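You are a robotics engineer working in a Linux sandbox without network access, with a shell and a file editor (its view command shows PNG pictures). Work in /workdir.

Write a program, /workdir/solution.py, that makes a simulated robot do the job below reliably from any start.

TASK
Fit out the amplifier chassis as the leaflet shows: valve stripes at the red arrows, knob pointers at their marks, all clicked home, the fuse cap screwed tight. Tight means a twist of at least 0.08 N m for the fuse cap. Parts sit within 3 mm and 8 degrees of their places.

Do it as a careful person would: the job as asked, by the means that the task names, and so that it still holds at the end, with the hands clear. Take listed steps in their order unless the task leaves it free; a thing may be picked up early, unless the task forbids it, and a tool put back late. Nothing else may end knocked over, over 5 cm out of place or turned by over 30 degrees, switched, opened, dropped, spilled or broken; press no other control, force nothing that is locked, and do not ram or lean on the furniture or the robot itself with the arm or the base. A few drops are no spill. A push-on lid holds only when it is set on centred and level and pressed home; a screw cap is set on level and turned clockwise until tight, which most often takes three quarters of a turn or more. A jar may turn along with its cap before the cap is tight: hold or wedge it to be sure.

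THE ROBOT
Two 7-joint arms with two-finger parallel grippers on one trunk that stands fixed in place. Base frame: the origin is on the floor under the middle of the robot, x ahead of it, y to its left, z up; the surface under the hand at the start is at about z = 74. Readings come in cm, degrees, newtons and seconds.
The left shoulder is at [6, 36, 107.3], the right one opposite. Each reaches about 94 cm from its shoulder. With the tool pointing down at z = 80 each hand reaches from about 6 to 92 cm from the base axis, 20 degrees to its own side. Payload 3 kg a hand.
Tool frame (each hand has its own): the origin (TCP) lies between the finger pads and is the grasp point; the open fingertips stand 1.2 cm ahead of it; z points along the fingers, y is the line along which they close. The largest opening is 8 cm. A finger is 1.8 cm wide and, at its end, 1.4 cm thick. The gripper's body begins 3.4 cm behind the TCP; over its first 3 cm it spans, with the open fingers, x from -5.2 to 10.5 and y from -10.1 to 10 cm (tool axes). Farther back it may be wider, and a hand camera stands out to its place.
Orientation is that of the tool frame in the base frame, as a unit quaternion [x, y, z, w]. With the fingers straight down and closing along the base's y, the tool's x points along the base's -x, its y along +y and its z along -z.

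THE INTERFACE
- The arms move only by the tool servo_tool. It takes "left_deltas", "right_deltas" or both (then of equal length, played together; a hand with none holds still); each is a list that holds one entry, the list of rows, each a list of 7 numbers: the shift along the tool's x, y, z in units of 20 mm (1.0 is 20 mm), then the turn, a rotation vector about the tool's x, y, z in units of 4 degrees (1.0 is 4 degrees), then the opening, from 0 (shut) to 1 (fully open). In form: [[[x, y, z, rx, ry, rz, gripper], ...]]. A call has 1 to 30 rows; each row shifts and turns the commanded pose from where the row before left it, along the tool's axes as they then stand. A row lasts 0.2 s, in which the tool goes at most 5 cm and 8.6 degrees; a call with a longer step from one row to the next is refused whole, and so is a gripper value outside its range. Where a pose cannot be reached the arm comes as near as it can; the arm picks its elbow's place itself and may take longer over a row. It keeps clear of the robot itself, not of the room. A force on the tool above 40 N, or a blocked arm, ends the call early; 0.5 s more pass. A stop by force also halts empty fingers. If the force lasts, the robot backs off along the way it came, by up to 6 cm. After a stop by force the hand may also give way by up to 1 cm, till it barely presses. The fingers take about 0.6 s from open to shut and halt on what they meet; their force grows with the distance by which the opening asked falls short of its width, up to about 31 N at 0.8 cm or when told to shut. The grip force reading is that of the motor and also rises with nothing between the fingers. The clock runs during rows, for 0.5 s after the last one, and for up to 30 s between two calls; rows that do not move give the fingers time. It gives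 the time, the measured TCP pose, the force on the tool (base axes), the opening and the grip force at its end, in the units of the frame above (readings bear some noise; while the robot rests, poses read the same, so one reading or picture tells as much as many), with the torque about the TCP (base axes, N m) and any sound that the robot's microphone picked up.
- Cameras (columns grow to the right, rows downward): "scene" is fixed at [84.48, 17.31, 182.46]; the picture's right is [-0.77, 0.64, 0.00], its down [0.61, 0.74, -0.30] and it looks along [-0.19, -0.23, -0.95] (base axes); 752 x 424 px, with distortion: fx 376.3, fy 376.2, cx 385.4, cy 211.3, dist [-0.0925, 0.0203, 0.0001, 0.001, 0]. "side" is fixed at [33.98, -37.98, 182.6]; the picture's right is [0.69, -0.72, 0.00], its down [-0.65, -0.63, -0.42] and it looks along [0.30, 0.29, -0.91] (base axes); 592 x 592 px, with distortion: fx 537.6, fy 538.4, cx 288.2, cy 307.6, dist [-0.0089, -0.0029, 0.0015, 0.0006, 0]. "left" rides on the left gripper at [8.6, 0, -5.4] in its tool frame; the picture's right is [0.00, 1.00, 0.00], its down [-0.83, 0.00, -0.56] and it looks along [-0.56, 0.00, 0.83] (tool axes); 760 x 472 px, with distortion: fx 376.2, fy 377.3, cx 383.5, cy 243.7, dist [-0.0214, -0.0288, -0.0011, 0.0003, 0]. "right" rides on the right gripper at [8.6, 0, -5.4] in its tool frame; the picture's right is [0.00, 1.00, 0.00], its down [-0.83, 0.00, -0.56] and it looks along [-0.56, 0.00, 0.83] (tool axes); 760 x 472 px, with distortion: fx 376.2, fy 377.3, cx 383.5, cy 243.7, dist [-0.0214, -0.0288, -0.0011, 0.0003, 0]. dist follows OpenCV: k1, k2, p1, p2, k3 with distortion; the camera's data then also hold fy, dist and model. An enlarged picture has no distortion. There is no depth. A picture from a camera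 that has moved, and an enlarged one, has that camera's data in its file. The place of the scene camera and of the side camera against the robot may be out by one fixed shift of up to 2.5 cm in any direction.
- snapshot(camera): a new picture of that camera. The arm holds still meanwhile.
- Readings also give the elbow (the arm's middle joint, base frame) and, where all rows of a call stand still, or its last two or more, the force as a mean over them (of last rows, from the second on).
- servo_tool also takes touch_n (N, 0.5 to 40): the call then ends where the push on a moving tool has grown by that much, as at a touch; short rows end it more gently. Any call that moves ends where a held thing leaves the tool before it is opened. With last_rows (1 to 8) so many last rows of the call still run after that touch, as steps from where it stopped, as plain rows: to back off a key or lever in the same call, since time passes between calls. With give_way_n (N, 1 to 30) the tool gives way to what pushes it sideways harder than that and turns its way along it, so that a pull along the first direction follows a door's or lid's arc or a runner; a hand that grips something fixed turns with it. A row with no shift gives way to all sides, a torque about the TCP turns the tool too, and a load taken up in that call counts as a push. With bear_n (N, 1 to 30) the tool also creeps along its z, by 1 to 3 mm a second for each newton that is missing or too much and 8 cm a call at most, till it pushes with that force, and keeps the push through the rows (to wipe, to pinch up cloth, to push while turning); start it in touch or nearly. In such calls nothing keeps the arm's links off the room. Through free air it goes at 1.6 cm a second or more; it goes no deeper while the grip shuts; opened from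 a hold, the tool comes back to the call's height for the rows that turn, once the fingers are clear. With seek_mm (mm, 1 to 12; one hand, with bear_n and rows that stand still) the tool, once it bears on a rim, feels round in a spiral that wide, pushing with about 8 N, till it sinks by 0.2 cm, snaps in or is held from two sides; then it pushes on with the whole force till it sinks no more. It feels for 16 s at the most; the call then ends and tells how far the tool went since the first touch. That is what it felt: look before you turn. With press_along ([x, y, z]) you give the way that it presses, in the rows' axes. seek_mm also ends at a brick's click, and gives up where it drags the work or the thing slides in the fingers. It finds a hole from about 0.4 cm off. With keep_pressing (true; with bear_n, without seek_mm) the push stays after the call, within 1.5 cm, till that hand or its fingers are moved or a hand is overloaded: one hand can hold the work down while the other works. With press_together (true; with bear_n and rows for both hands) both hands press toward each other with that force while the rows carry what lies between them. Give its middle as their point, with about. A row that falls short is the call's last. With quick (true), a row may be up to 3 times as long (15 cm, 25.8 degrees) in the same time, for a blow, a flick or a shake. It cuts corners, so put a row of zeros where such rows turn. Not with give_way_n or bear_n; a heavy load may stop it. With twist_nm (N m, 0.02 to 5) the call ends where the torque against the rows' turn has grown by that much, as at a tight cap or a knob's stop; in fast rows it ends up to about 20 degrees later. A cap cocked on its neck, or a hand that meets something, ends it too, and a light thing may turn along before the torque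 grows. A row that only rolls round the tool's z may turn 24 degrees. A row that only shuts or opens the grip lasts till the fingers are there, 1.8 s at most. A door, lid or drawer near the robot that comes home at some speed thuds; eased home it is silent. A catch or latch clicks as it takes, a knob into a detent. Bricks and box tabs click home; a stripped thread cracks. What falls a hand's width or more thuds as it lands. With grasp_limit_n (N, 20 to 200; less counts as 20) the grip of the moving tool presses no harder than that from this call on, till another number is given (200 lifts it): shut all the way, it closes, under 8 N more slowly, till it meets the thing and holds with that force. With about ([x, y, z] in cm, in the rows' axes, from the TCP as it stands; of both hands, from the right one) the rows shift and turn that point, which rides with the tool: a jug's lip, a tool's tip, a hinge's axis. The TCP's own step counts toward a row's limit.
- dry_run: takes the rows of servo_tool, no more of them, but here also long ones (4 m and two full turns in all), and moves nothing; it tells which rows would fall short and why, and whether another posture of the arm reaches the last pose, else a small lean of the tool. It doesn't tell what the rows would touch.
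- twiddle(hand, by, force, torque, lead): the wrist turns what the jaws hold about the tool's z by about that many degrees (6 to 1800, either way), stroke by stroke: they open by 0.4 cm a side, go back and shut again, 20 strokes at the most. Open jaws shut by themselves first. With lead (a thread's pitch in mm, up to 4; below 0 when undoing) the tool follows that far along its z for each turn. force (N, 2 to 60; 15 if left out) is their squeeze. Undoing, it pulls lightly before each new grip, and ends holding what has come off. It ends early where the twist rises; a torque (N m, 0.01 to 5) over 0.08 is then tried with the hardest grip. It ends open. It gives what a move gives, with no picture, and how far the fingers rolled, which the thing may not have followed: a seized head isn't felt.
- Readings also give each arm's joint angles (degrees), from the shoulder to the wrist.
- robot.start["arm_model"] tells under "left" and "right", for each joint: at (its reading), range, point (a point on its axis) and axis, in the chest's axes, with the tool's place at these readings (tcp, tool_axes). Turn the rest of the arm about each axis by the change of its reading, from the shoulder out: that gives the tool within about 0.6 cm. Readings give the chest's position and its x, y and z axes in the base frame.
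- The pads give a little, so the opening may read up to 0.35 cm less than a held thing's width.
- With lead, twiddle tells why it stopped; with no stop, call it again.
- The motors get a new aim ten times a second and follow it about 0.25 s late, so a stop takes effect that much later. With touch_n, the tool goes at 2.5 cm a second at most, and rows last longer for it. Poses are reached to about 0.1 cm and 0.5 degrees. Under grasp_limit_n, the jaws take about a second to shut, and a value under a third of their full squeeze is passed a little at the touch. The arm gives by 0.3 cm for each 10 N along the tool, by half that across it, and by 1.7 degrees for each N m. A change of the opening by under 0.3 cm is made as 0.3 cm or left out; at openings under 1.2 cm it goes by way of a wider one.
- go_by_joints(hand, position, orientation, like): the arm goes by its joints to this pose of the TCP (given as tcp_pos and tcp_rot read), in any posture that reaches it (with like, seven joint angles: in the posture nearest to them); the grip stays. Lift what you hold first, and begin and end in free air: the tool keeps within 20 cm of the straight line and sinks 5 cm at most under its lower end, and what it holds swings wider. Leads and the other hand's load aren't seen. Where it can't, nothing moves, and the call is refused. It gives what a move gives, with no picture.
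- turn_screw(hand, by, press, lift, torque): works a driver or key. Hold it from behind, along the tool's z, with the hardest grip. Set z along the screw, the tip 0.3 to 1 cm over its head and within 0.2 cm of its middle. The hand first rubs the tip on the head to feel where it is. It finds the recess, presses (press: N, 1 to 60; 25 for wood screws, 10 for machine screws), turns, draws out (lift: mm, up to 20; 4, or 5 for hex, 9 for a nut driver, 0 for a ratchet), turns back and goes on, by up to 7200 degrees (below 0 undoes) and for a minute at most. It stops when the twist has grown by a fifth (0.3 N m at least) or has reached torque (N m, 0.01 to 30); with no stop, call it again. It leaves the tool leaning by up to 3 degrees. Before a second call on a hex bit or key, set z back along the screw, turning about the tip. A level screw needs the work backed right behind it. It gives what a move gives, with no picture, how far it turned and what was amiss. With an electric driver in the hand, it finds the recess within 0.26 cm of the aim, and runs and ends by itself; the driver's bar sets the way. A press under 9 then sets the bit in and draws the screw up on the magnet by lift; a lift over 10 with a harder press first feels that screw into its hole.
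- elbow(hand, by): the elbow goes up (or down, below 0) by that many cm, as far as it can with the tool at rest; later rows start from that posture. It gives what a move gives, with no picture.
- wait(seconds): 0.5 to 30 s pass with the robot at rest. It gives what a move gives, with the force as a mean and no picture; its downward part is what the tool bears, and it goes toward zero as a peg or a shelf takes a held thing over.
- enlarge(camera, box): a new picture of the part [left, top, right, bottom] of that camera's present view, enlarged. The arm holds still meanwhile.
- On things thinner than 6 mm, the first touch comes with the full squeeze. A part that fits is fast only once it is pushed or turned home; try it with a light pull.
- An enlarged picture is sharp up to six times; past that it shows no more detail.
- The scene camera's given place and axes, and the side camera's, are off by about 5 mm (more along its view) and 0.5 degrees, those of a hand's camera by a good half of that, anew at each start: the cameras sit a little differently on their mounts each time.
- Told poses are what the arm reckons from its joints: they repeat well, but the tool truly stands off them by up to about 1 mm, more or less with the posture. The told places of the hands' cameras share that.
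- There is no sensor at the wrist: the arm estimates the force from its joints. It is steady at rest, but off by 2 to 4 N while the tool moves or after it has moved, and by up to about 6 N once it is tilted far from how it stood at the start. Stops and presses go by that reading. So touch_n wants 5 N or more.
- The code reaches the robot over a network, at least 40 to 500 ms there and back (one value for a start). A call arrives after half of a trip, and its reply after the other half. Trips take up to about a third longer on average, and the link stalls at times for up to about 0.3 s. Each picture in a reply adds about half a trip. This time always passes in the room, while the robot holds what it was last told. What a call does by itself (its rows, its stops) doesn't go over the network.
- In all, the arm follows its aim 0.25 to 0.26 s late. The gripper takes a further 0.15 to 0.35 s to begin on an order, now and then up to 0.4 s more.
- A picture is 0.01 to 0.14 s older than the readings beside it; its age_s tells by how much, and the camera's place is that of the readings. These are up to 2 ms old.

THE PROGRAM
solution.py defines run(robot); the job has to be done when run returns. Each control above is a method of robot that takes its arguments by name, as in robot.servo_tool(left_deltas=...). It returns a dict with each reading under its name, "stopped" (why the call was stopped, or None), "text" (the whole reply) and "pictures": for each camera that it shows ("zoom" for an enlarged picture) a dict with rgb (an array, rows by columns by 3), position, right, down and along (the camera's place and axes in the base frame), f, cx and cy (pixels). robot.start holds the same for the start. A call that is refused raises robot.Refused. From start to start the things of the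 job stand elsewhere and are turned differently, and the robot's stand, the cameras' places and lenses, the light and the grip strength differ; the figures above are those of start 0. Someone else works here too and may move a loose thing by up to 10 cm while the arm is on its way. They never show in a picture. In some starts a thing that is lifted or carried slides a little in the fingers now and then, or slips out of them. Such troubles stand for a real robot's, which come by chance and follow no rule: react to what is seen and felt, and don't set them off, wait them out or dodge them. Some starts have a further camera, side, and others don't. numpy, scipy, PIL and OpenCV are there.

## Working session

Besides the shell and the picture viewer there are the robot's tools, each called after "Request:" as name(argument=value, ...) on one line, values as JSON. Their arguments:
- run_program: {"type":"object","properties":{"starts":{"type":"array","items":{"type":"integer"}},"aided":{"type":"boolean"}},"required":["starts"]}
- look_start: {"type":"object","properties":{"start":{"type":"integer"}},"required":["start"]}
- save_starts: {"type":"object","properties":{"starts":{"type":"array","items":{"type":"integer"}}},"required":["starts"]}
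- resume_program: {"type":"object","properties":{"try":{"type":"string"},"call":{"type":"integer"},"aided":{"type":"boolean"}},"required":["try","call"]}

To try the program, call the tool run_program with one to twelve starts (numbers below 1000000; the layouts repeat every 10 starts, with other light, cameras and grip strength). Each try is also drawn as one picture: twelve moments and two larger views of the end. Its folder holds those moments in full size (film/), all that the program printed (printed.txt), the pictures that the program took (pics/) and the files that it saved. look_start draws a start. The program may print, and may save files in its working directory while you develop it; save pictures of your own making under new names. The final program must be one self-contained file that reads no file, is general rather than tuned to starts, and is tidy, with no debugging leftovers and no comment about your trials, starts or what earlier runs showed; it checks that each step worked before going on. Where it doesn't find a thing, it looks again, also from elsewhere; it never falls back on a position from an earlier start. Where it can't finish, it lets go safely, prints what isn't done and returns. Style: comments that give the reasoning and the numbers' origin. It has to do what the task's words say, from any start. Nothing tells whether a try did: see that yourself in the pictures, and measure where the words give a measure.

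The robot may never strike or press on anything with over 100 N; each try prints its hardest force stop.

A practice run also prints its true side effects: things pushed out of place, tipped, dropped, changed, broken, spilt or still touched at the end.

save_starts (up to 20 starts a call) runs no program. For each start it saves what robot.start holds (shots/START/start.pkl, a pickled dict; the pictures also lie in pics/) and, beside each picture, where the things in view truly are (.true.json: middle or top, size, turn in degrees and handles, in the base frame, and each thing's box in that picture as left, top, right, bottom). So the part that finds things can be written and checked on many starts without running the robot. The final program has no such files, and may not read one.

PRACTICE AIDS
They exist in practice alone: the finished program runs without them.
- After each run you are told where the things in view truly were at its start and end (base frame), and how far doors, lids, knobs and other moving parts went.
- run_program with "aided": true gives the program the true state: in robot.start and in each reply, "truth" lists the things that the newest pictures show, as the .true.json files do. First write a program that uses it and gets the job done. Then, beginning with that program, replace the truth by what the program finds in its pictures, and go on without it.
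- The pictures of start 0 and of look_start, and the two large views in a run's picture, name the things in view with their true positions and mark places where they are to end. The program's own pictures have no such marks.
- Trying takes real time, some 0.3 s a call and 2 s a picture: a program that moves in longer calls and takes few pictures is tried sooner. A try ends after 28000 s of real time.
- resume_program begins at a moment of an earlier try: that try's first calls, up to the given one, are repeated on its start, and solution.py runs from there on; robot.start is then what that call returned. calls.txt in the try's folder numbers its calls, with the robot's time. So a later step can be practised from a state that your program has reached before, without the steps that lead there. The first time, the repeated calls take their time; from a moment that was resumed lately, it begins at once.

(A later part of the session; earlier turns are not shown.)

```bash
cd /workdir && grep -n -B12 -A10 "40 N\|above" runs/033_start28/printed.txt | grep -v "press #" | grep -n -B12 -A8 "40 N" | cut -c1-330 | head -70; cat src/50_arm.py
```

```text
251-341-    #621 t=1641 l {'touch_n': 7.0} p=[60.26, 15.72, 76.19] F=[-0.7, 0.4, 1.9] o=3.09 g=0.0
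252-342-  gripped #622 o=2.19 hold [-0.02  0.    0.69]
253-343-    #623 t=1643 l {'touch_n': 20.0} p=[60.23, 15.71, 77.71] F=[-0.4, -0.3, -0.6] o=2.18 g=37.2
254-344-  held #625 score 0.82 shift [ 0.   -0.04  0.  ] spin 0.3 at [64.26  1.67 82.66] | truth blue pointer knob [64.1, 1.6, 82.9] tilt 0 yaw -90.0
255-345-  chassis #625 n 56 (array([0.08, 0.14, 0.  ]), 0.88)
256-346-    #627 t=1654 l {'touch_n': 7.0} p=[64.26, 1.75, 81.24] F=[-1.4, -1.0, 1.5] o=2.18 g=37.3 stopped in row 17 (left hand): the force on the tool changed by as much as was asked; the commanded pose now lies on the row's line, as far along as the tool got
257-347-    #628 t=1658 l {'touch_n': 33.0} p=[64.23, 1.69, 81.0] F=[-0.5, -2.9, 29.1] o=2.18 g=37.3 heard: snap
258-349-  study #632-634 blue knob views 2 score 0.95/0.63 [64.21  1.76 80.41] tilt 0.0/146 spin 0.1 marked True moved [-0.09  0.02  0.09] off seat [-0.04  0.02 -0.  ] | truth blue pointer knob [64.2, 1.7, 80.6] tilt 0 yaw -90.0
259-350-=== 15 green knob #634 t=1668 real=1262
260-351-  study #634-638 green knob views 2 score 0.98/0.73 [51.06 31.91 74.71] tilt 0.0/103 spin 88.6 marked True moved [0.04 0.1  0.  ]  | truth green pointer knob [51.1, 31.8, 74.9] tilt 0 yaw -2.0
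261-352-  move #638 left cost 10.6 lean 15/15 w 2.3 op 3.1 from [51.06 31.91 75.31] to [64.25 -3.56 81.01] SEAT
262-353-  hover #640 score 0.92 shift [-0.03  0.08 -0.  ]
263:354:    #642 t=1688 l {'touch_n': 7.0} p=[51.03, 31.93, 75.46] F=[-1.3, 0.7, 3.2] o=3.08 g=1.1 stops so far: 1, the hardest at 40 N stopped in row 11 (left hand): the force on the tool passed its limit at 40 N (the readings are from after the stop); the commanded pose is now the measured one
264:355:    #643 t=1690 l  p=[51.02, 31.93, 75.46] F=[-0.6, 0.5, 0.0] o=2.18 g=36.9 stops so far: 1, the hardest at 40 N
265-356-  gripped #643 o=2.18 hold [-0.14  0.    0.74]
266:357:    #644 t=1691 l {'touch_n': 20.0} p=[51.03, 31.97, 77.05] F=[-1.3, 0.2, -0.2] o=2.18 g=37.3 stops so far: 1, the hardest at 40 N
267:358:    #645 t=1696 l  p=[64.14, -3.58, 83.53] F=[-0.3, 0.6, 0.5] o=2.18 g=37.6 stops so far: 1, the hardest at 40 N
268-359-  held #646 score 0.93 shift [-0.01 -0.07 -0.01] spin -0.5 at [64.17 -3.5  82.78] | truth green pointer knob [64.0, -3.6, 83.0] tilt 0 yaw -91.0
269-360-  chassis #646 n 81 (array([0.06, 0.08, 0.01]), 0.86)
270:361:    #647 t=1698 l  p=[64.3, -3.59, 82.59] F=[-0.9, 0.0, 0.2] o=2.18 g=37.2 stops so far: 1, the hardest at 40 N
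271:362:    #648 t=1702 l {'touch_n': 7.0} p=[64.36, -3.62, 81.27] F=[-0.6, 0.1, 0.3] o=2.18 g=37.1 stops so far: 1, the hardest at 40 N stopped in row 19 (left hand): the force on the tool changed by as much as was asked; the commanded pose now lies on the row's line, as far along as the tool got
272:363:    #649 t=1706 l {'touch_n': 33.0} p=[64.31, -3.59, 81.16] F=[6.2, 1.6, 29.0] o=2.18 g=37.1 heard: snap stops so far: 1, the hardest at 40 N
273:364:    #650 t=1707 l  p=[64.32, -3.59, 81.16] F=[5.3, -1.0, 1.2] o=2.18 g=36.9 stops so far: 1, the hardest at 40 N
274:366:    #651 t=1709 l  p=[64.32, -3.59, 81.16] F=[-0.4, 0.6, 0.5] o=3.08 g=0.1 stops so far: 1, the hardest at 40 N
275:367:    #652 t=1710 l  p=[64.16, -3.48, 84.57] F=[-1.3, -0.2, -0.9] o=3.08 g=0.0 stops so far: 1, the hardest at 40 N
276:368:    #654 t=1716 l  p=[63.79, -1.76, 93.66] F=[-0.3, -0.8, 0.3] o=3.08 g=0.0 stops so far: 1, the hardest at 40 N
277-369-  study #653-655 green knob views 2 score 0.96/0.66 [64.22 -3.51 80.41] tilt 0.0/159 spin 0.2 marked True moved [-0.14  0.   -0.01] off seat [-0.06  0.   -0.  ] | truth green pointer knob [64.2, -3.6, 80.6] tilt 0 yaw -90.0
278-370-=== 16 yellow knob #655 t=1716 real=1291
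279:371:    #656 t=1724 l  p=[38.93, 46.36, 107.43] F=[-0.1, -0.5, -0.3] o=3.08 g=0.1 stops so far: 1, the hardest at 40 N
280:372:    #657 t=1725 l  p=[38.0, 48.06, 107.45] F=[-0.4, -0.2, -0.3] o=3.08 g=0.1 stops so far: 1, the hardest at 40 N
281:373:    #658 t=1730 r  p=[52.19, -33.25, 88.11] F=[1.0, -1.5, -0.8] o=4.3 g=0.0 stops so far: 1, the hardest at 40 N
282-374-  unwind #659 right [99.0, -29.9, -104.4, 143.8, -24.8, 32.6, -75.1]
283:375:    #660 t=1732 r  p=[52.18, -33.34, 102.02] F=[0.2, -0.9, -1.1] o=4.3 g=0.1 stops so far: 1, the hardest at 40 N
284:376:    #661 t=1735 r {'hand': 'right', 'position': [37.99, -47.98, 107.3], 'orientation': [0.0, 1.0, 0.0, 0.0], 'like': [11.2, -11.3, 6.7, 140.2, 1.8, 51.1, 16.8]} p=[37.98, -47.96, 107.29] F=[1.2, -0.4, -1.7] o=4.3 g=0.1 stops so far: 1, the hardest at 40 N
285:377:    #662 t=1741 r  p=[52.67, -33.13, 90.58] F=[0.6, -2.3, -0.5] o=4.3 g=0.0 stops so far: 1, the hardest at 40 N
286:378:    #663 t=1743 r  p=[54.01, -31.88, 88.14] F=[0.5, -2.1, 0.9] o=4.3 g=0.1 stops so far: 1, the hardest at 40 N
287-379-  study #655-664 yellow knob views 2 score 0.86/0.65 [ 52.28 -31.46  74.71] tilt 0.0/173 spin -139.9 marked True moved [ 0.15 -0.14  0.  ]  
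288-380-  move #664 right cost 10.4 lean 7/7 w 2.3 op 3.1 from [ 52.33 -31.41  75.81] to [64.22 -8.82 81.51] SEAT
289:381:    #665 t=1750 r  p=[52.42, -31.37, 79.3] F=[1.7, -2.8, -0.1] o=3.1 g=0.0 stops so far: 1, the hardest at 40 N
290-382-  hover #666 score 0.83 shift [-0.04  0.03  0.  ]
291:383:    #667 t=1751 r  p=[52.29, -31.48, 78.78] F=[0.6, -0.3, 1.2] o=3.1 g=0.1 stops so far: 1, the hardest at 40 N
292:384:    #668 t=1754 r {'touch_n': 7.0} p=[52.22, -31.31, 75.89] F=[2.8, -1.1, 0.4] o=3.1 g=0.1 stops so far: 1, the hardest at 40 N
293:385:    #669 t=1755 r  p=[52.22, -31.31, 75.89] F=[2.7, -1.1, 0.6] o=2.19 g=36.7 stops so far: 1, the hardest at 40 N
294-386-  gripped #669 o=2.19 hold [-0.09 -0.    1.18]
295:387:    #670 t=1756 r {'touch_n': 20.0} p=[52.2, -31.32, 77.49] F=[2.0, -2.7, -0.8] o=2.19 g=37.1 stops so far: 1, the hardest at 40 N
296:388:    #671 t=1763 r  p=[64.19, -8.78, 83.94] F=[2.0, -0.7, 1.8] o=2.19 g=36.4 stops so far: 1, the hardest at 40 N
297-389-  held #672 score 0.89 shift [-0.   -0.01 -0.  ] spin -0.1 at [64.26 -8.76 82.76] 
298-390-  chassis #672 n 64 (array([-0.11, -0.12,  0.01]), 0.86)
299:391:    #673 t=1764 r  p=[64.06, -8.92, 83.1] F=[0.0, -0.8, 1.0] o=2.19 g=36.9 stops so far: 1, the hardest at 40 N
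300:392:    #674 t=1768 r {'touch_n': 7.0} p=[64.11, -8.96, 81.65] F=[0.6, -1.5, 1.5] o=2.19 g=36.9 stops so far: 1, the hardest at 40 N stopped in row 18 (right hand): the force on the tool changed by as much as was asked; the commanded pose now lies on the row's line, as far along as the tool got
301:393:    #675 t=1772 r {'touch_n': 33.0} p=[64.05, -8.98, 81.42] F=[2.0, -3.6, 27.7] o=2.19 g=36.4 heard: snap stops so far: 1, the hardest at 40 N
302:394:    #676 t=1774 r  p=[64.05, -8.98, 81.42] F=[5.4, -0.1, 0.4] o=2.19 g=37.4 stops so far: 1, the hardest at 40 N
303:396:    #677 t=1775 r  p=[63.97, -8.99, 81.41] F=[2.6, -1.2, -0.2] o=3.09 g=0.0 stops so far: 1, the hardest at 40 N
304:397:    #678 t=1776 r  p=[64.05, -8.97, 84.84] F=[2.1, -1.3, -0.3] o=3.09 g=0.1 stops so far: 1, the hardest at 40 N
305:398:    #680 t=1782 r  p=[63.65, -10.84, 93.73] F=[1.2, -1.6, -0.5] o=3.09 g=0.1 stops so far: 1, the hardest at 40 N
306-399-  study #679-681 yellow knob views 2 score 0.91/0.65 [64.16 -8.92 80.41] tilt 0.0/-18 spin -0.2 marked True moved [0.03 0.05 0.17] off seat [-0.06 -0.05 -0.  ] 
307-400-=== 17 white knob #681 t=1782 real=1324
308:401:    #682 t=1789 r  p=[37.94, -47.88, 107.42] F=[-0.2, 0.1, -0.8] o=3.09 g=0.0 stops so far: 1, the hardest at 40 N
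309:402:    #683 t=1794 l  p=[54.28, 21.76, 88.23] F=[-0.4, -0.8, 1.1] o=3.08 g=0.0 stops so far: 1, the hardest at 40 N
310:403:    #685 t=1800 l  p=[56.24, 19.97, 88.17] F=[0.0, 0.3, 0.1] o=3.08 g=0.0 stops so far: 1, the hardest at 40 N
311-404-  study #681-686 white knob views 2 score 0.97/0.70 [54.39 19.88 75.07] tilt 21.2/177 spin 52.8 marked True moved [0.09 0.04 0.17]  
312-405-  move #686 left cost 21.5 lean 9/30 w 2.3 op 4.3 from [54.25 19.86 76.12] to [50.19  9.04 75.74] 
313:406:    #687 t=1810 l  p=[54.38, 19.95, 80.66] F=[-0.2, 0.0, 0.1] o=4.28 g=0.1 stops so far: 1, the hardest at 40 N
314:407:    #688 t=1811 l  p=[54.28, 19.91, 79.66] F=[0.2, 0.1, -0.1] o=4.28 g=0.0 stops so far: 1, the hardest at 40 N
315-408-  hover #689 score 0.70 shift [-0.09 -0.02 -0.  ]
316:409:    #690 t=1812 l  p=[54.11, 19.86, 79.2] F=[-0.4, -0.8, 0.4] o=4.28 g=0.0 stops so far: 1, the hardest at 40 N
317:410:    #691 t=1814 l {'touch_n': 7.0} p=[54.2, 19.84, 76.03] F=[-0.3, -0.8, 0.7] o=4.28 g=0.0 stops so far: 1, the hardest at 40 N
318:411:    #692 t=1816 l  p=[54.2, 19.85, 76.03] F=[-0.3, -0.7, 0.6] o=2.17 g=36.5 stops so far: 1, the hardest at 40 N
319-412-  gripped #692 o=2.17 hold [-0.25 -0.    0.93]
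320:413:    #693 t=1818 l {'touch_n': 20.0} p=[54.26, 19.78, 77.62] F=[-1.1, -0.4, -1.5] o=2.17 g=37.0 stops so far: 1, the hardest at 40 N


# ---------------------------------------------------------------------------------------------
# An arm with its hand and camera
# ---------------------------------------------------------------------------------------------

class Mishap(Exception):
    """A step didn't work out.  With a place, things there may not be as they were thought to be."""

    def __init__(self, why, place=None):
        super().__init__(why)
        self.place = place


class Lost(Mishap):
    """A part isn't where, or as, it was thought to be."""

    def __init__(self, part, why):
        super().__init__(f"the {part.kind.name} {why}", part.place)
        part.seat, part.fast = None, False


class Moved(Mishap):
    """The chassis has been moved."""


class Missing(Mishap):
    """No part has been found for a seat."""

    def __init__(self, seat):
        super().__init__(f"no {seat.kind.name} is to be seen")
        self.seat = seat


class Stuck(Mishap):
    """The hands can't get at a part."""


def finger_points():
    """The skin of the finger on the +y side, from its pad; it thickens towards the hand."""
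    points = []
    for z in (1.2, 0.7, 0.1, -0.6, -1.4, -2.3, -3.2):
        thick = np.interp(z, [-2.3, 1.2], [2.6, 1.4])
        points += [grid([-0.95, 0.95], [0.0, thick / 2, thick], [z]), grid([-0.32, 0.32], [0.0, thick], [z])]
    return np.concatenate(points)


def body_points():
    """The skin of the gripper's body, the box on its back, the camera with its bracket and the wrist."""
    across = np.linspace(-10.1, 10.1, 17)
    points = [grid([-2.1, -0.7, 0.7, 2.1], across, [-3.4]), grid([-5.2, -3.8], [-1.7, 0.0, 1.7], [-4.9, -6.6, -8.3])]
    points += [grid([-half, half], across, [z]) for z, half in ((-4.8, 2.3), (-6.3, 2.5), (-8.0, 2.8), (-10.0, 3.2))]
    points += [grid([x], [-2.2, -0.7, 0.7, 2.2], [z]) for x, z in
               ((4.5, -8.6), (6.0, -7.8), (7.6, -6.6), (8.6, -5.6), (9.7, -5.2), (10.6, -6.2), (11.3, -7.3), (9.5, -9.0))]
    return np.concatenate(points + [circle(0, 0, z, 4.7, 14)[:, :3] for z in (-11.0, -13.5, -16.0)])


FINGER, BODY = finger_points(), body_points()
BOWL = np.concatenate([circle(0, 0, -np.cos(a), np.sin(a), n)[:, :3] for a, n in ((0.0, 1), (0.6, 7), (1.2, 11))])


def fingers(openings):
    """The skins of both fingers in the tool's frame, for one opening or for each of several."""
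    one = FINGER + np.multiply.outer(openings, [0.0, 0.5, 0.0])[..., None, :]
    return np.concatenate([one, one * [1, -1, 1]], axis=-2)


class Arm:
    def __init__(self, robot, side):
        self.robot, self.side, self.reply = robot, side, robot.start
        self.sign = 1.0 if side == "left" else -1.0
        self.shoulder = np.add(robot.start["chest position"], robot.start["arm_model"][side]["point"][0])
        camera = robot.start["pictures"][side]
        told = frame(np.transpose([camera[k] for k in ("right", "down", "along")]), camera["position"])
        self.lens = np.linalg.inv(self.tool) @ told
        self.f, self.centre = camera["f"], np.array([camera["cx"], camera["cy"]])
        self.size = np.array(camera["rgb"].shape[1::-1])
        self.mount, self.white = np.eye(4), np.ones(3)  # the camera's errors; calibrate() sets them
        self.aperture = 8.0                             # the opening asked
        self.load, self.hold = None, None               # the part in the fingers, and its pose in the tool's frame
        self.touched = None                             # the part that it took last
        self.home = frame(DOWN, self.shoulder + [32.0, 12.0 * self.sign, 0.0])  # clear of the other arm's work

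    @property
    def tool(self):
        return frame(Rotation.from_quat(self.reply[self.side + "_tcp_rot"]).as_matrix(), self.reply[self.side + "_tcp_pos"])

    @property
    def opening(self):
        return self.reply[self.side + "_opening"]

    @property
    def wound(self):
        """Whether joints 1 and 3, which line up when the upper arm is upright, have turned far against each other."""
        return abs(self.reply[self.side + "_joint angles"][2]) > 80.0

    def is_at(self, pose):
        error = np.linalg.inv(pose) @ self.tool
        return norm(place_of(error)) < 0.25 and np.degrees(Rotation.from_matrix(error[:3, :3]).magnitude()) < 1.5

    # ---- what it can reach

    def posture(self, poses):
        """The strain (infinite out of reach) and the skin of the wrist for these poses of the tool.

        The lengths and ranges are those of robot.start["arm_model"]: upper arm 32.66, forearm 39.28
        with a kink of 12.1 degrees, and the last joint's axis 8.8 from the wrist, 20.7 behind the
        TCP.  The elbow is taken to stand upright over the line from shoulder to wrist.
        """
        along, x = axis_of(poses), poses[..., :3, 0]
        flange = place_of(poses) - 20.7 * along
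        forearm = unit(flange - self.shoulder)
        for _ in range(8):
            back = unit(dot(forearm, along)[..., None] * along - forearm)
            wrist = flange + 8.8 * back
            reach, out = norm(wrist - self.shoulder), unit((wrist - self.shoulder) * [1, 1, 0])
            bend = np.arccos(np.clip((reach ** 2 + 39.28 ** 2 - 32.66 ** 2) / (2 * reach * 39.28), -1, 1))
            pitch = (np.arccos((wrist - self.shoulder)[..., 2] / reach) + bend + np.radians(12.1))[..., None]
            forearm = np.sin(pitch) * out + np.cos(pitch) * UP
        left = np.cross(along, back)
        roll, flex = angle_between(left, np.cross(UP, out)), angle_between(forearm, along)
        twist = wrap(self.sign * np.degrees(np.arctan2(-dot(np.cross(back, x), along), dot(back, x))) + 45.0)
        # Each of these runs from 0, where it is easy, to 1 at a limit that leaves some room to spare.
        strains = np.stack([(reach - 66.0) / 5.8, (32.0 - reach) / 8.0, (roll - 50.0) / 50.0, (35.0 - flex) / 20.0,
                            (flex - 130.0) / 30.0, (np.abs(twist) - 110.0) / 40.0,
                            (-self.sign * poses[..., 1, 3] - 8.0) / 16.0]).clip(0.0)
        strain = np.where(strains.max(0) < 1.0, np.square(strains).sum(0), np.inf)
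        joints = np.stack([wrist, wrist + 8.0 * left, wrist + 7.0 * left - 11.0 * forearm, flange], axis=-2)
        return strain, (joints[..., None, :] + 5.8 * BOWL).reshape(joints.shape[:-2] + (-1, 3))

    def between(self, start, goal, stride):
        """Poses from one to another, turning the way round that the last joint's range allows."""
        ends = []
        for pose in (start, goal):
            lean = swing(-UP, axis_of(pose))
            yaw = bearing((turn(-lean) @ pose[:3, :3] @ DOWN)[:, 0])
            middle = bearing(place_of(pose) - self.shoulder) - 45.0 * self.sign
            ends.append(np.r_[place_of(pose), lean, middle + wrap(yaw - middle)])
        way = ends[1] - ends[0]
        degrees = min(8.0, 3.0 * stride)  # a row may turn by 8.6 degrees
        steps = np.linspace(*ends, int(max(norm(way[:3]) / stride, (norm(way[3:6]) + abs(way[6])) / degrees)) + 2)
        return frame(turn(steps[:, 3:6]) @ yawed(steps[:, 6]) @ DOWN, steps[:, :3])

    # ---- moving

    def follow(self, poses, **how):
        """Go through these poses from the first one on.  Tells why the arm stopped early, if it did."""
        steps = np.linalg.inv(poses[:-1]) @ poses[1:]
        rows = np.c_[place_of(steps) / 2.0, Rotation.from_matrix(steps[:, :3, :3]).as_rotvec(degrees=True) / 4.0,
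                     np.full(len(steps), self.aperture / 8.0)]
        for first in range(0, len(rows), 30):
            self.reply = self.robot.servo_tool(**{self.side + "_deltas": [rows[first:first + 30].tolist()]}, **how)
            self.listen()
            self.check_load()
            if self.reply["stopped"]:
                break
        return self.reply["stopped"]

    def listen(self):
        """A part snaps as it goes home, and pops if it comes loose again."""
        sounds = re.findall("snap|pop", " ".join(re.findall("heard.*", self.reply["text"])))
        if sounds and self.touched:
            self.touched.fast = sounds[-1] == "snap"

    def check_load(self):
        if self.load and (self.opening < self.load.kind.radius or "left the tool" in (self.reply["stopped"] or "")):
            part, self.load = self.load, None
            part.pose = self.tool @ self.hold
            raise Lost(part, "slipped out of the fingers")

    def glide(self, goal, stride=3.0, **how):
        return self.follow(self.between(self.tool, goal, stride), **how)

    def push(self, goal, force):
        """Go on in short rows until the push has grown by that much.

        If it never does, the arm may be left bent like a spring; that is taken out again.
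        """
        if not self.glide(goal, 0.11, touch_n=force):
            self.follow(self.between(goal, self.tool, 0.5))

    def unwind(self):
        """Rise well above the bench and go home by the joints, into the posture of the start."""
        self.glide(shifted(self.tool, max(102.0 - self.tool[2, 3], 0.0) * UP), 2.0)
        for _ in range(2):
            try:
                self.reply = self.robot.go_by_joints(hand=self.side, position=place_of(self.home).tolist(),
                                                     orientation=Rotation.from_matrix(self.home[:3, :3]).as_quat().tolist(),
                                                     like=self.robot.start[self.side + "_joint angles"])
                return self.check_load()
            except self.robot.Refused:
                self.glide(self.home)

    def grip(self, aperture):
        self.aperture = aperture
        self.follow(np.array([self.tool] * 2))

    # ---- looking

    def viewpoints(self, target, azimuth, slant, distance):
        """Poses of the tool from which the camera looks at a point along these headings and slants."""
        axes = yawed(azimuth) @ turn(np.outer(20.0 - slant, [0, 1, 0])) @ DOWN  # 20 degrees in, the fingers are out of the way
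        ray = heading(azimuth) * np.sin(np.radians(slant))[:, None] - np.outer(np.cos(np.radians(slant)), UP)
        return frame(axes, target - distance[:, None] * ray - axes @ place_of(self.lens))

    def picture(self, target, width):
        """An enlarged picture that is about that many cm wide at a point."""
        x, y, depth = carry(np.linalg.inv(self.tool @ self.lens), [target])[0]
        half = self.size / 2 * np.clip(width * self.f / depth / self.size[0], 1 / 6, 1)
        middle = np.clip(self.centre + self.f * np.array([x, y]) / depth, half, self.size - half)
        reply = self.robot.enlarge(camera=self.side, box=[int(v) for v in np.r_[middle - half, middle + half]])
        view = View(reply["pictures"]["zoom"], self, target)
        for finger in np.split(fingers(self.opening + 0.1), 2):
            view.hide(carry(view.tool, finger * [1.15, 1.0, 1.0] + 0.1 * UP))
        return view
```

```bash
cd /workdir && cat src/30_view.py; sed -n 1,178p src/40_bench.py
```

```text
# ---------------------------------------------------------------------------------------------
# Pictures, and fitting shapes to them
# ---------------------------------------------------------------------------------------------

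def sample(image, pixels):
    """Bilinear values of an image at an array of (column, row); zero outside it."""
    flat = np.clip(pixels.reshape(-1, 2), -9.0, 9999.0).astype(np.float32)
    padded = np.concatenate([flat, np.zeros((-len(flat) % 512 + 512, 2), np.float32)])  # remap wants a 2-d map
    values = cv2.remap(image, padded.reshape(-1, 512, 2), None, cv2.INTER_LINEAR)
    return values.reshape((-1,) + image.shape[2:])[:len(flat)].reshape(pixels.shape[:-1] + image.shape[2:])


class View:
    """An undistorted picture from a hand's camera, with the pose it was taken from."""

    def __init__(self, picture, arm, target):
        self.arm, self.tool, self.rgb, self.f = arm, arm.tool, picture["rgb"], picture["f"]
        self.centre = np.array([picture["cx"], picture["cy"]]) - 0.5  # array indices name pixel middles
        self.told = frame(np.transpose([picture[k] for k in ("right", "down", "along")]), picture["position"])
        self.scale = self.f / norm(target - place_of(self.told))  # pixels per cm at the target
        self.clear = np.zeros(self.rgb.shape[:2], np.uint8)
        self.clear[3:-3, 3:-3] = 1
        self.floor = None                                        # a height map of the tops that have holes
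        # The square root evens out the grain between bright and shaded parts of a picture.
        smooth = cv2.GaussianBlur(np.sqrt(self.rgb.astype(np.float32) + 4.0), (0, 0), 0.9)
        gx, gy = (cv2.Sobel(smooth, cv2.CV_32F, dx, 1 - dx, scale=0.125) for dx in (1, 0))
        self.slopes = np.dstack([dot(gx, gx), dot(gx, gy), dot(gy, gy)])
        # Most of a picture is plain, so a low quantile of its slope measures the grain.
        self.faint = max(0.05, 3.5 * np.sqrt(np.quantile((self.slopes[..., 0] + self.slopes[..., 2])[::4, ::4], 0.3)))

    @property
    def camera(self):
        return self.told @ self.arm.mount

    def copy(self):
        """The same picture, from which other things can be struck."""
        twin = copy.copy(self)
        twin.clear = self.clear.copy()
        return twin

    @cached_property
    def paints(self):
        """For each of the colours how well each pixel fits it, 0 to 1, at half the size."""
        small = cv2.pyrDown(self.rgb)
        around = cv2.medianBlur(cv2.resize(small.max(2), None, fx=0.25, fy=0.25, interpolation=cv2.INTER_AREA), 21)
        red, green, blue = np.log(small / self.arm.white + 8.0).astype(np.float32).transpose(2, 0, 1)
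        hue, saturation = np.degrees(np.arctan2(blue - green, red - green)), np.hypot(blue - green, red - green)
        light = np.log((small.max(2) + 8.0) / (cv2.resize(around, hue.shape[::-1]) + 8.0)).astype(np.float32)
        inside = [np.minimum.reduce([(within - np.abs(wrap(hue - tone))) / 10, (saturation - pale) / 0.1,
                                     (rich - saturation) / 0.1, (light - dim) / 0.2, (bright - light) / 0.2])
                  for tone, within, pale, rich, dim, bright in PAINTS.values()]
        return np.clip(np.array(inside) + 0.5, 0.0, 1.0).astype(np.float16)

    @cached_property
    def layers(self):
        """Half-size maps for a coarse search: nearness to an edge for 8 directions, then the colours."""
        maps, slopes = [], cv2.pyrDown(self.slopes)
        for along in heading(np.arange(8) * 22.5).astype(np.float32):
            steep = self.contrast(slopes, along) ** 2
            near = grown = steep / (steep + self.faint ** 2) * self.clear[::2, ::2]
            for step in range(1, 6):
                grown = cv2.dilate(grown, cv2.getStructuringElement(step % 2, (3, 3)))
                near = np.maximum(near, grown * (1 - step / 7))
            maps.append(near)
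        return (255 * np.concatenate([maps, self.paints])).astype(np.uint8)

    def project(self, points):
        camera = self.camera
        local = (points - place_of(camera)) @ camera[:3, :3]
        return self.centre + self.f * local[..., :2] / np.maximum(local[..., 2:], 0.5)

    def shows(self, points):
        return sample(self.clear, self.project(points)) > 0

    def covers(self, poses, shape):
        """For which of these poses the shape is at least partly in the picture."""
        off = np.abs(self.project(place_of(poses)) - np.array(self.clear.shape[::-1]) / 2)
        return np.all(off < np.array(self.clear.shape[::-1]) / 2 + shape.length / 2 * self.scale, axis=-1)

    def hide(self, points):
        """Leave out of all fits what lies behind the convex hull of these points."""
        hull = cv2.convexHull(np.clip(self.project(points), -5000, 5000).astype(np.int32))
        cv2.fillConvexPoly(self.clear, hull, 0)

    def exposed(self, shape, poses, points):
        """False for those points of an upright shape that lie inside the hole or clamp it stands in."""
        if not shape.sinks or self.floor is None:
            return True
        return (points[..., 2] > self.floor[cells_of(place_of(poses))][:, None] - 0.1) | (poses[:, 2, 2:3] < 0.9)

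    def outline(self, shape, poses):
        """The edge points of a shape at each of these poses, their directions and weights."""
        eyes = carry(np.linalg.inv(poses), [place_of(self.camera)])[:, 0]
        points, tangents, weights = shape.edges(eyes)
        points = carry(poses, points)
        return points, tangents @ np.swapaxes(poses[:, :3, :3], 1, 2), weights * self.exposed(shape, poses, points)

    def coat(self, shape, poses):
        """The painted spots of a shape at each of these poses, their colours and weights."""
        eyes = carry(np.linalg.inv(poses), [place_of(self.camera)])[:, 0]
        points, colours, weights = shape.patches(eyes)
        points = carry(poses, points)
        return points, np.broadcast_to(colours, weights.shape), weights * self.exposed(shape, poses, points)

    def lookup(self, maps, points, layers, weights, offsets=np.zeros((1, 3))):
        """Weighted sums of map values, and of the weights in sight, for each pose and each offset of it."""
        pose, point = np.nonzero(weights > 0)
        camera = self.camera
        x, y, z = (((points[pose, point] - place_of(camera)) @ camera[:3, :3]).T.astype(np.float32)[:, :, None]
                   + (offsets @ camera[:3, :3]).T.astype(np.float32)[:, None])
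        z = np.float32(self.f / 2) / np.maximum(z, 0.5)
        column, row = (np.clip(a * z + np.float32(c / 2 + 0.5), 0, size - 1).astype(np.int32)
                       for a, c, size in zip((x, y), self.centre, maps.shape[:0:-1]))
        pixel = row * maps.shape[2] + column
        seen = np.ascontiguousarray(self.clear[::2, ::2]).take(pixel).astype(np.float32)
        values = maps.take(pixel + (layers[pose, point] * maps[0].size)[:, None]) * seen
        summing = sparse.csr_matrix((weights[pose, point], (pose, np.arange(len(pose)))), (len(points), len(pose)))
        return np.array([summing @ values, summing @ seen])

    @staticmethod
    def contrast(slopes, along):
        """How steeply the colour changes across a direction; nil for edges 35 degrees off it."""
        x, y = along[..., 0], along[..., 1]
        lengthwise = slopes[..., 0] * x * x + 2 * slopes[..., 1] * x * y + slopes[..., 2] * y * y
        return np.sqrt(np.maximum(slopes[..., 0] + slopes[..., 2] - 3 * lengthwise, 0.0))

    def match(self, points, tangents, reach):
        """For each edge point the likeliest edge in the picture within reach.

        Gives the direction in which the point would have to move, how far, and a strength 0 to 1.
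        """
        across = unit(np.cross(tangents, points - place_of(self.camera)))
        here = self.project(points)
        sideways = (self.project(points + 0.01 * across) - here) / 0.01
        along = unit(self.project(points + 0.01 * tangents) - here)
        count = int(np.clip(reach * self.scale, 2, 24)) + 1
        offsets = np.arange(-count, count + 1, dtype=np.float32) * reach / (count - 1)
        pixels = here[..., None, :].astype(np.float32) + offsets[:, None] * sideways[..., None, :].astype(np.float32)
        steep = self.contrast(sample(self.slopes, pixels), along[..., None, :].astype(np.float32))
        before, peak, after = steep[..., :-2], steep[..., 1:-1], steep[..., 2:]
        merit = (peak > before) * (peak >= after) * peak / (peak + 3 * self.faint) * np.exp(-(offsets[1:-1] / reach) ** 2)
        best = merit.argmax(-1)[..., None]
        before, peak, after, merit = (np.take_along_axis(a, best, -1)[..., 0] for a in (before, peak, after, merit))
        between = np.clip(0.5 * (before - after) / np.minimum(before - 2 * peak + after, -1e-6), -0.5, 0.5)
        distance = offsets[best[..., 0] + 1] + between * (offsets[1] - offsets[0])
        return across, distance, (merit > 0) * peak ** 2 / (peak ** 2 + self.faint ** 2)

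    def pulls(self, shape, poses, reach):
        """What this picture says about a small move (shift, turn in radians) of each pose.

        Gives the normal equations of a robust fit, and the points and directions behind them.
        """
        points, tangents, weights = self.outline(shape, poses)
        weights = weights * self.shows(points)
        across, distance, strength = self.match(points, tangents, reach)
        levers = np.concatenate([across, np.cross(points - place_of(poses)[:, None], across)], -1)
        # Neighbouring points share their errors: count each as if it were good to 0.1 cm.
        weights = weights * strength / (1 + (distance / (0.4 * reach)) ** 2) / 0.1 ** 2
        weighted = np.swapaxes(levers * weights[..., None], 1, 2)
        return weighted @ levers, (weighted @ distance[..., None])[..., 0]


def moved(poses, step):
    return frame(turn(np.degrees(step[..., 3:])) @ poses[..., :3, :3], place_of(poses) + step[..., :3])


def doubt(shift, tilt, axes=np.eye(3)):
    """The information in a guess that is good to these cm and degrees along and about the axes."""
    information = np.zeros((6, 6))
    information[:3, :3] = axes / np.square(np.broadcast_to(shift, 3)) @ axes.T
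    information[3:, 3:] = axes / np.square(np.radians(np.broadcast_to(tilt, 3))) @ axes.T
    return information


def refine(views, shape, poses, prior, reaches=(0.5, 0.35, 0.2, 0.12, 0.12)):
    """Pull a stack of guessed poses onto the edges in the views, with a narrowing search."""
    poses, travelled = poses.copy(), np.zeros((len(poses), 6))
    prior = np.broadcast_to(prior, (len(poses), 6, 6))
    for reach in reaches:
        matrix, vector = prior.copy(), -(prior @ travelled[..., None])[..., 0]
        for view in views:
            near = view.covers(poses, shape)
            if near.any():
                more = view.pulls(shape, poses[near], reach)
                matrix[near] += more[0]
                vector[near] += more[1]
        step = np.linalg.solve(matrix, vector[..., None])[..., 0]
        poses, travelled = moved(poses, step), travelled + step
    return poses


def verdict(edges, paint, enough):
    """A score from 0 to 1 out of the (fitting, seen) sums.  What is hardly seen scores little."""
    return edges[0] / np.maximum(edges[1], enough) * (0.5 + 0.5 * (paint[0] + 0.08) / (paint[1] + 0.1))


def sweep(views, shape, poses, offsets):
    """Coarse scores of a shape for each pose, shifted by each offset."""
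    edges, paint = np.zeros((2, 2, len(poses), len(offsets)))
    whole = 1.0
    for view in views:
        points, tangents, weights = view.outline(shape, poses)
        whole = np.maximum(whole, weights.sum(1, keepdims=True))
        along = view.project(points + 0.01 * tangents) - view.project(points)
        edges += view.lookup(view.layers, points, np.rint(bearing(along) / 22.5).astype(int) % 8, weights, offsets)
        points, colours, weights = view.coat(shape, poses)
        paint += view.lookup(view.layers, points, colours + 8, weights, offsets)
    edges[0] /= 255
    paint[0] /= 255
    return verdict(edges, paint, whole * min(1.5, 0.6 * len(views) + 0.1))


def agreement(views, shape, poses, reach=0.12, bonus=0.0):
    """Fine scores of a shape at these poses, with a bonus for each edge point more that fits than doesn't."""
    edges, paint = np.zeros((2, 2, len(poses)))
    whole = np.ones(len(poses))
    for view in views:
        near = view.covers(poses, shape)
        if near.any():
            # Each picture may be out by about a millimetre against the others.
            own = refine([view], shape, poses[near], doubt(0.08, 0.5), (2 * reach, 1.2 * reach))
            points, tangents, weights = view.outline(shape, own)
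            whole[near] = np.maximum(whole[near], weights.sum(1))
            weights = weights * view.shows(points)
            edges[:, near] += [dot(weights, view.match(points, tangents, reach)[2]), weights.sum(1)]
            paint[:, near] += view.lookup(view.paints, *view.coat(shape, own))[..., 0]
    return verdict(edges, paint, whole * min(1.5, 0.6 * len(views) + 0.1)) + bonus * (2 * edges[0] - edges[1])


def distinct(poses, scores, most, apart=1.0, turned=25.0, axis=2):
    """The indices of the best poses, leaving out those that are much like a better one."""
    order, chosen = np.argsort(-scores), []
    while len(order) and len(chosen) < most:
        best = poses[order[0]]
        chosen.append(order[0])
        order = order[(norm(place_of(poses[order]) - place_of(best)) > apart)
                      | (angle_between(poses[order, :3, axis], best[:3, axis]) > turned)]
    return np.array(chosen, int)


# ---------------------------------------------------------------------------------------------
# The bench: what stands where, as the pictures show it
# ---------------------------------------------------------------------------------------------

SURE = 0.45                              # score from which a shape counts as seen


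@dataclass(eq=False)
class Part:
    kind: Kind
    pose: np.ndarray = None
    seat: Seat = None        # where it is fitted
    fast: bool = False       # whether it has clicked home there, or is screwed tight
    marked: bool = False     # whether the pose's spin is that of its stripe or pointer

    @property
    def place(self):
        return place_of(self.pose)

    @property
    def tilt(self):
        return float(angle_between(axis_of(self.pose), UP))

    @property
    def hides(self):
        """On its holder the cap is black on black, and better felt than seen."""
        return self.kind is FUSE_CAP and self.seat is not None


def raise_to(heights, outline, top):
    """Raise a height map to top inside the convex hull of the outline's points."""
    mask = np.zeros(MAP_SIZE, np.uint8)
    hull = cv2.convexHull(np.rint((outline[:, 1::-1] - CORNER[::-1]) / CELL * 16).astype(np.int32))
    cv2.fillConvexPoly(mask, hull, 1, shift=4)
    np.maximum(heights, top, out=heights, where=mask > 0, casting="unsafe")


def raise_over(heights, kind, pose):
    """Raise a height map to the upper side of a part."""
    points = carry(pose, kind.skin)
    np.maximum.at(heights, cells_of(points), points[:, 2].astype(np.float32))


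def crosses(point, eye, box):
    """Whether the line of sight to a point passes through an upright box, or close by it."""
    outline = cv2.convexHull(box[:, :2].astype(np.float32))
    return any(z < box[:, 2].max() + 1.5 and cv2.pointPolygonTest(outline, (x, y), True) > -1.5 for x, y, z in np.linspace(point, eye, 20))


def search(views, shape, poses, spots, step, keep, axis=2, floor=None):
    """The best poses of a shape from a coarse search; the poses are tried at and around each spot.

    With a height map as floor, places under it are left out.
    """
    offsets = grid(np.arange(-3, 4), np.arange(-3, 4), [0]) * step
    found, scores = [], []
    for spot in spots:
        near = [view for view in views if view.covers(frame(place=spot), shape)]
        table = sweep(near, shape, shifted(poses, spot), offsets)
        if floor is not None:
            table *= spot[2] + poses[:, 2, 3:] > floor[cells_of(spot + offsets)]
        which, where = np.unravel_index(np.argsort(-table, axis=None)[:60], table.shape)
        found.append(shifted(poses[which], spot + offsets[where]))
        scores.append(table[which, where])
    found, scores = np.concatenate(found), np.concatenate(scores)
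    return found[distinct(found, scores, keep, 1.7 * step, axis=axis)]


def best_fit(views, shape, guesses, prior, reaches, tolerance=0.12):
    """The pose that fits best after refining each guess, and its score."""
    poses = refine(views, shape, guesses, prior, reaches)
    scores = agreement(views, shape, poses, tolerance)
    return poses[scores.argmax()], scores.max()


def polish(views, kind, pose):
    """Refine from many starts around a pose, whose spin is kept: a part may lean, or a shadow may have caught the fit."""
    scatter = np.random.default_rng(0).normal(size=(24, 6)) * np.r_[0.25, 0.25, 0.3, np.radians([13.0, 13.0, 9.0])]
    scatter[0] = 0.0
    axes, before = pose[:3, :3], 0.3
    for share in (1.0, -1.0, 0.7, -0.7, 0.5):
        pose, score = best_fit(views, kind.shape, moved(pose, share * scatter), doubt(0.5, 20.0), (0.35, 0.25, 0.15, 0.12))
        if score < before + 0.015:
            break
        before = score
    return frame(turn(swing(axes[:, 2], axis_of(pose))) @ axes, place_of(pose))


def ink_of(view, kind):
    """A picture in which a part's mark is bright: a white mark is so in all three colours, a black one dark in all."""
    return np.log(view.rgb.min(2) + np.float32(20)) if kind.ink > 0 else -np.log(view.rgb.max(2) + np.float32(20))


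def pointer_skew(view, kind, pose):
    """The angle from a pose's x to the pointer near it, or None.  The bar's own direction is good to 0.6 degrees."""
    along, across = np.linspace(0.25, 0.9, 8), np.linspace(-0.4, 0.4, 41)
    values = sample(ink_of(view, kind), view.project(carry(pose, grid(along, across, [kind.length / 2])))).reshape(8, -1)
    peak, plain = values.max(1, keepdims=True), np.median(values, axis=1, keepdims=True)
    weights = np.maximum(values - (peak + plain) / 2, 1e-9)
    middles = weights @ across / weights.sum(1)
    bar = np.polyfit(along, middles, 1)
    straight = np.std(middles - np.polyval(bar, along)) < 0.008
    return np.degrees(np.arctan(bar[0])) if straight and np.min(peak - plain) > 0.25 and abs(bar[1]) < 0.15 else None


def read_mark(views, kind, pose):
    """The pose spun so that its x points at the stripe or pointer, or None if that doesn't show."""
    angles = np.arange(0.0, 360.0, 2.0)
    if kind.mark == "pointer":  # (height, radius, share of the axis in the face's normal) of hoops that cross the mark
        hoops, aside = [(kind.length, radius, 1.0) for radius in (0.5, 0.65, 0.8, 0.92)], 0.24
    else:
        hoops, aside = [(z, 1.6, 0.0) for z in (1.6, 1.95, 2.3, 2.65, 2.95)], 0.4
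    total, count = np.zeros((2, len(angles)))
    for view in views:
        own = refine([view], kind.shape, pose[None], doubt(0.1, 0.5, pose[:3, :3]), (0.25, 0.15, 0.1))[0]
        ink = ink_of(view, kind)
        for z, radius, share in hoops:
            points = carry(own, radius * heading(angles) + (z - kind.length / 2) * UP)
            normals = (share * UP + (1 - share) * heading(angles)) @ own[:3, :3].T
            weight = np.clip(5 * dot(normals, unit(place_of(view.camera) - points)) - 0.5, 0.0, 1.0) * view.shows(points)
            values, step = sample(ink, view.project(points)), int(np.degrees(aside / radius) / 2)
            total += weight * np.minimum(values - np.maximum(np.roll(values, step), np.roll(values, -step)), 0.8).clip(-0.1)
            count += weight
    ridge = ndimage.gaussian_filter1d(total / (count + 1.5), 2.0, mode="wrap")
    if ridge.max() < 0.2:
        return None
    peak = np.maximum(ridge - 0.4 * ridge.max(), 0.0) * (np.abs(wrap(angles - angles[ridge.argmax()])) < 20)
    pose = pose @ frame(yawed(bearing(peak @ heading(angles))))
    if kind.mark == "stripe":
        return pose
    skews = [skew for view in views if (skew := pointer_skew(view, kind, pose)) is not None]
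    return pose @ frame(yawed(np.median(skews))) if skews else None


def find_chassis(views, middle):
    """The chassis' rough pose from wide pictures of the table around a point on it, or None."""
    spots = middle + grid(np.arange(-21, 22, 7), np.arange(-35, 36, 7), [MAT_HEIGHT + CHASSIS_HEIGHT])
    guesses = search(views, CHASSIS_OUTLINE, frame(yawed(np.arange(0.0, 360.0, 5.0))), spots, 1.0, 6, axis=0)
    pose, score = best_fit(views, CHASSIS_OUTLINE, guesses, doubt((2, 2, 1), (0.002, 0.002, 5)), (1.2, 0.8, 0.5, 0.3), 0.25)
    return pose if score > SURE + 0.1 else None


def sight_chassis(view, chassis):
    """The chassis' pose as one close picture has it, or None if it isn't about where it is thought to be."""
    wire = CHASSIS.wire[view.shows(carry(chassis, CHASSIS.wire[:, :3]))]
    if len(wire) < 30:  # too little of it shows to tell
        return chassis
    # What shows is fitted about its own middle.  Its rings come in pairs 0.3 cm apart, so the fit has to begin within half of that.
    middle = wire[:, :3].mean(0)
    starts = shifted(chassis @ frame(place=middle), grid(*[np.linspace(-0.5, 0.5, 6)] * 2, [0.0]))
    pose, score = best_fit([view], Flat([wire - [*middle, 0.0, 0.0, 0.0]]), starts, doubt((0.3, 0.3, 0.04), (0.002, 0.002, 0.5)),
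                           (0.2, 0.15, 0.12, 0.12, 0.1, 0.1), 0.08)
    return pose @ frame(place=-middle) if score > SURE else None


def fit_held(view, kind, guess):
    """The pose of a part in the fingers.

    One picture tells little about its depth, so the guess counts for much; but it may have slid down or been pushed up.
    """
    slides = np.r_[0.0, np.linspace(-0.9, 1.8, 10)]
    poses = refine([view], kind.shape, shifted(guess, np.outer(slides, -UP)), doubt((0.04, 0.1, 0.04), 0.4, view.tool[:3, :3]), (0.2, 0.12, 0.08))
    scores = agreement([view], kind.shape, poses)
    pose = poses[scores.argmax() if scores.max() > max(scores[0], SURE) + 0.15 else 0]
    if kind.mark == "pointer":  # a knob has flats, which the pads turn to themselves
        return pose @ frame(yawed(pointer_skew(view, kind, pose) or 0.0))
    return pose


def adjoint(pose, about):
    """Turns a small move of a pose, in its own axes, into the same move about a point, in the base's."""
    matrix = np.kron(np.eye(2), pose[:3, :3])
    matrix[:3, 3:] = np.cross(pose[:3, :3].T, about - place_of(pose)).T
    return matrix
```

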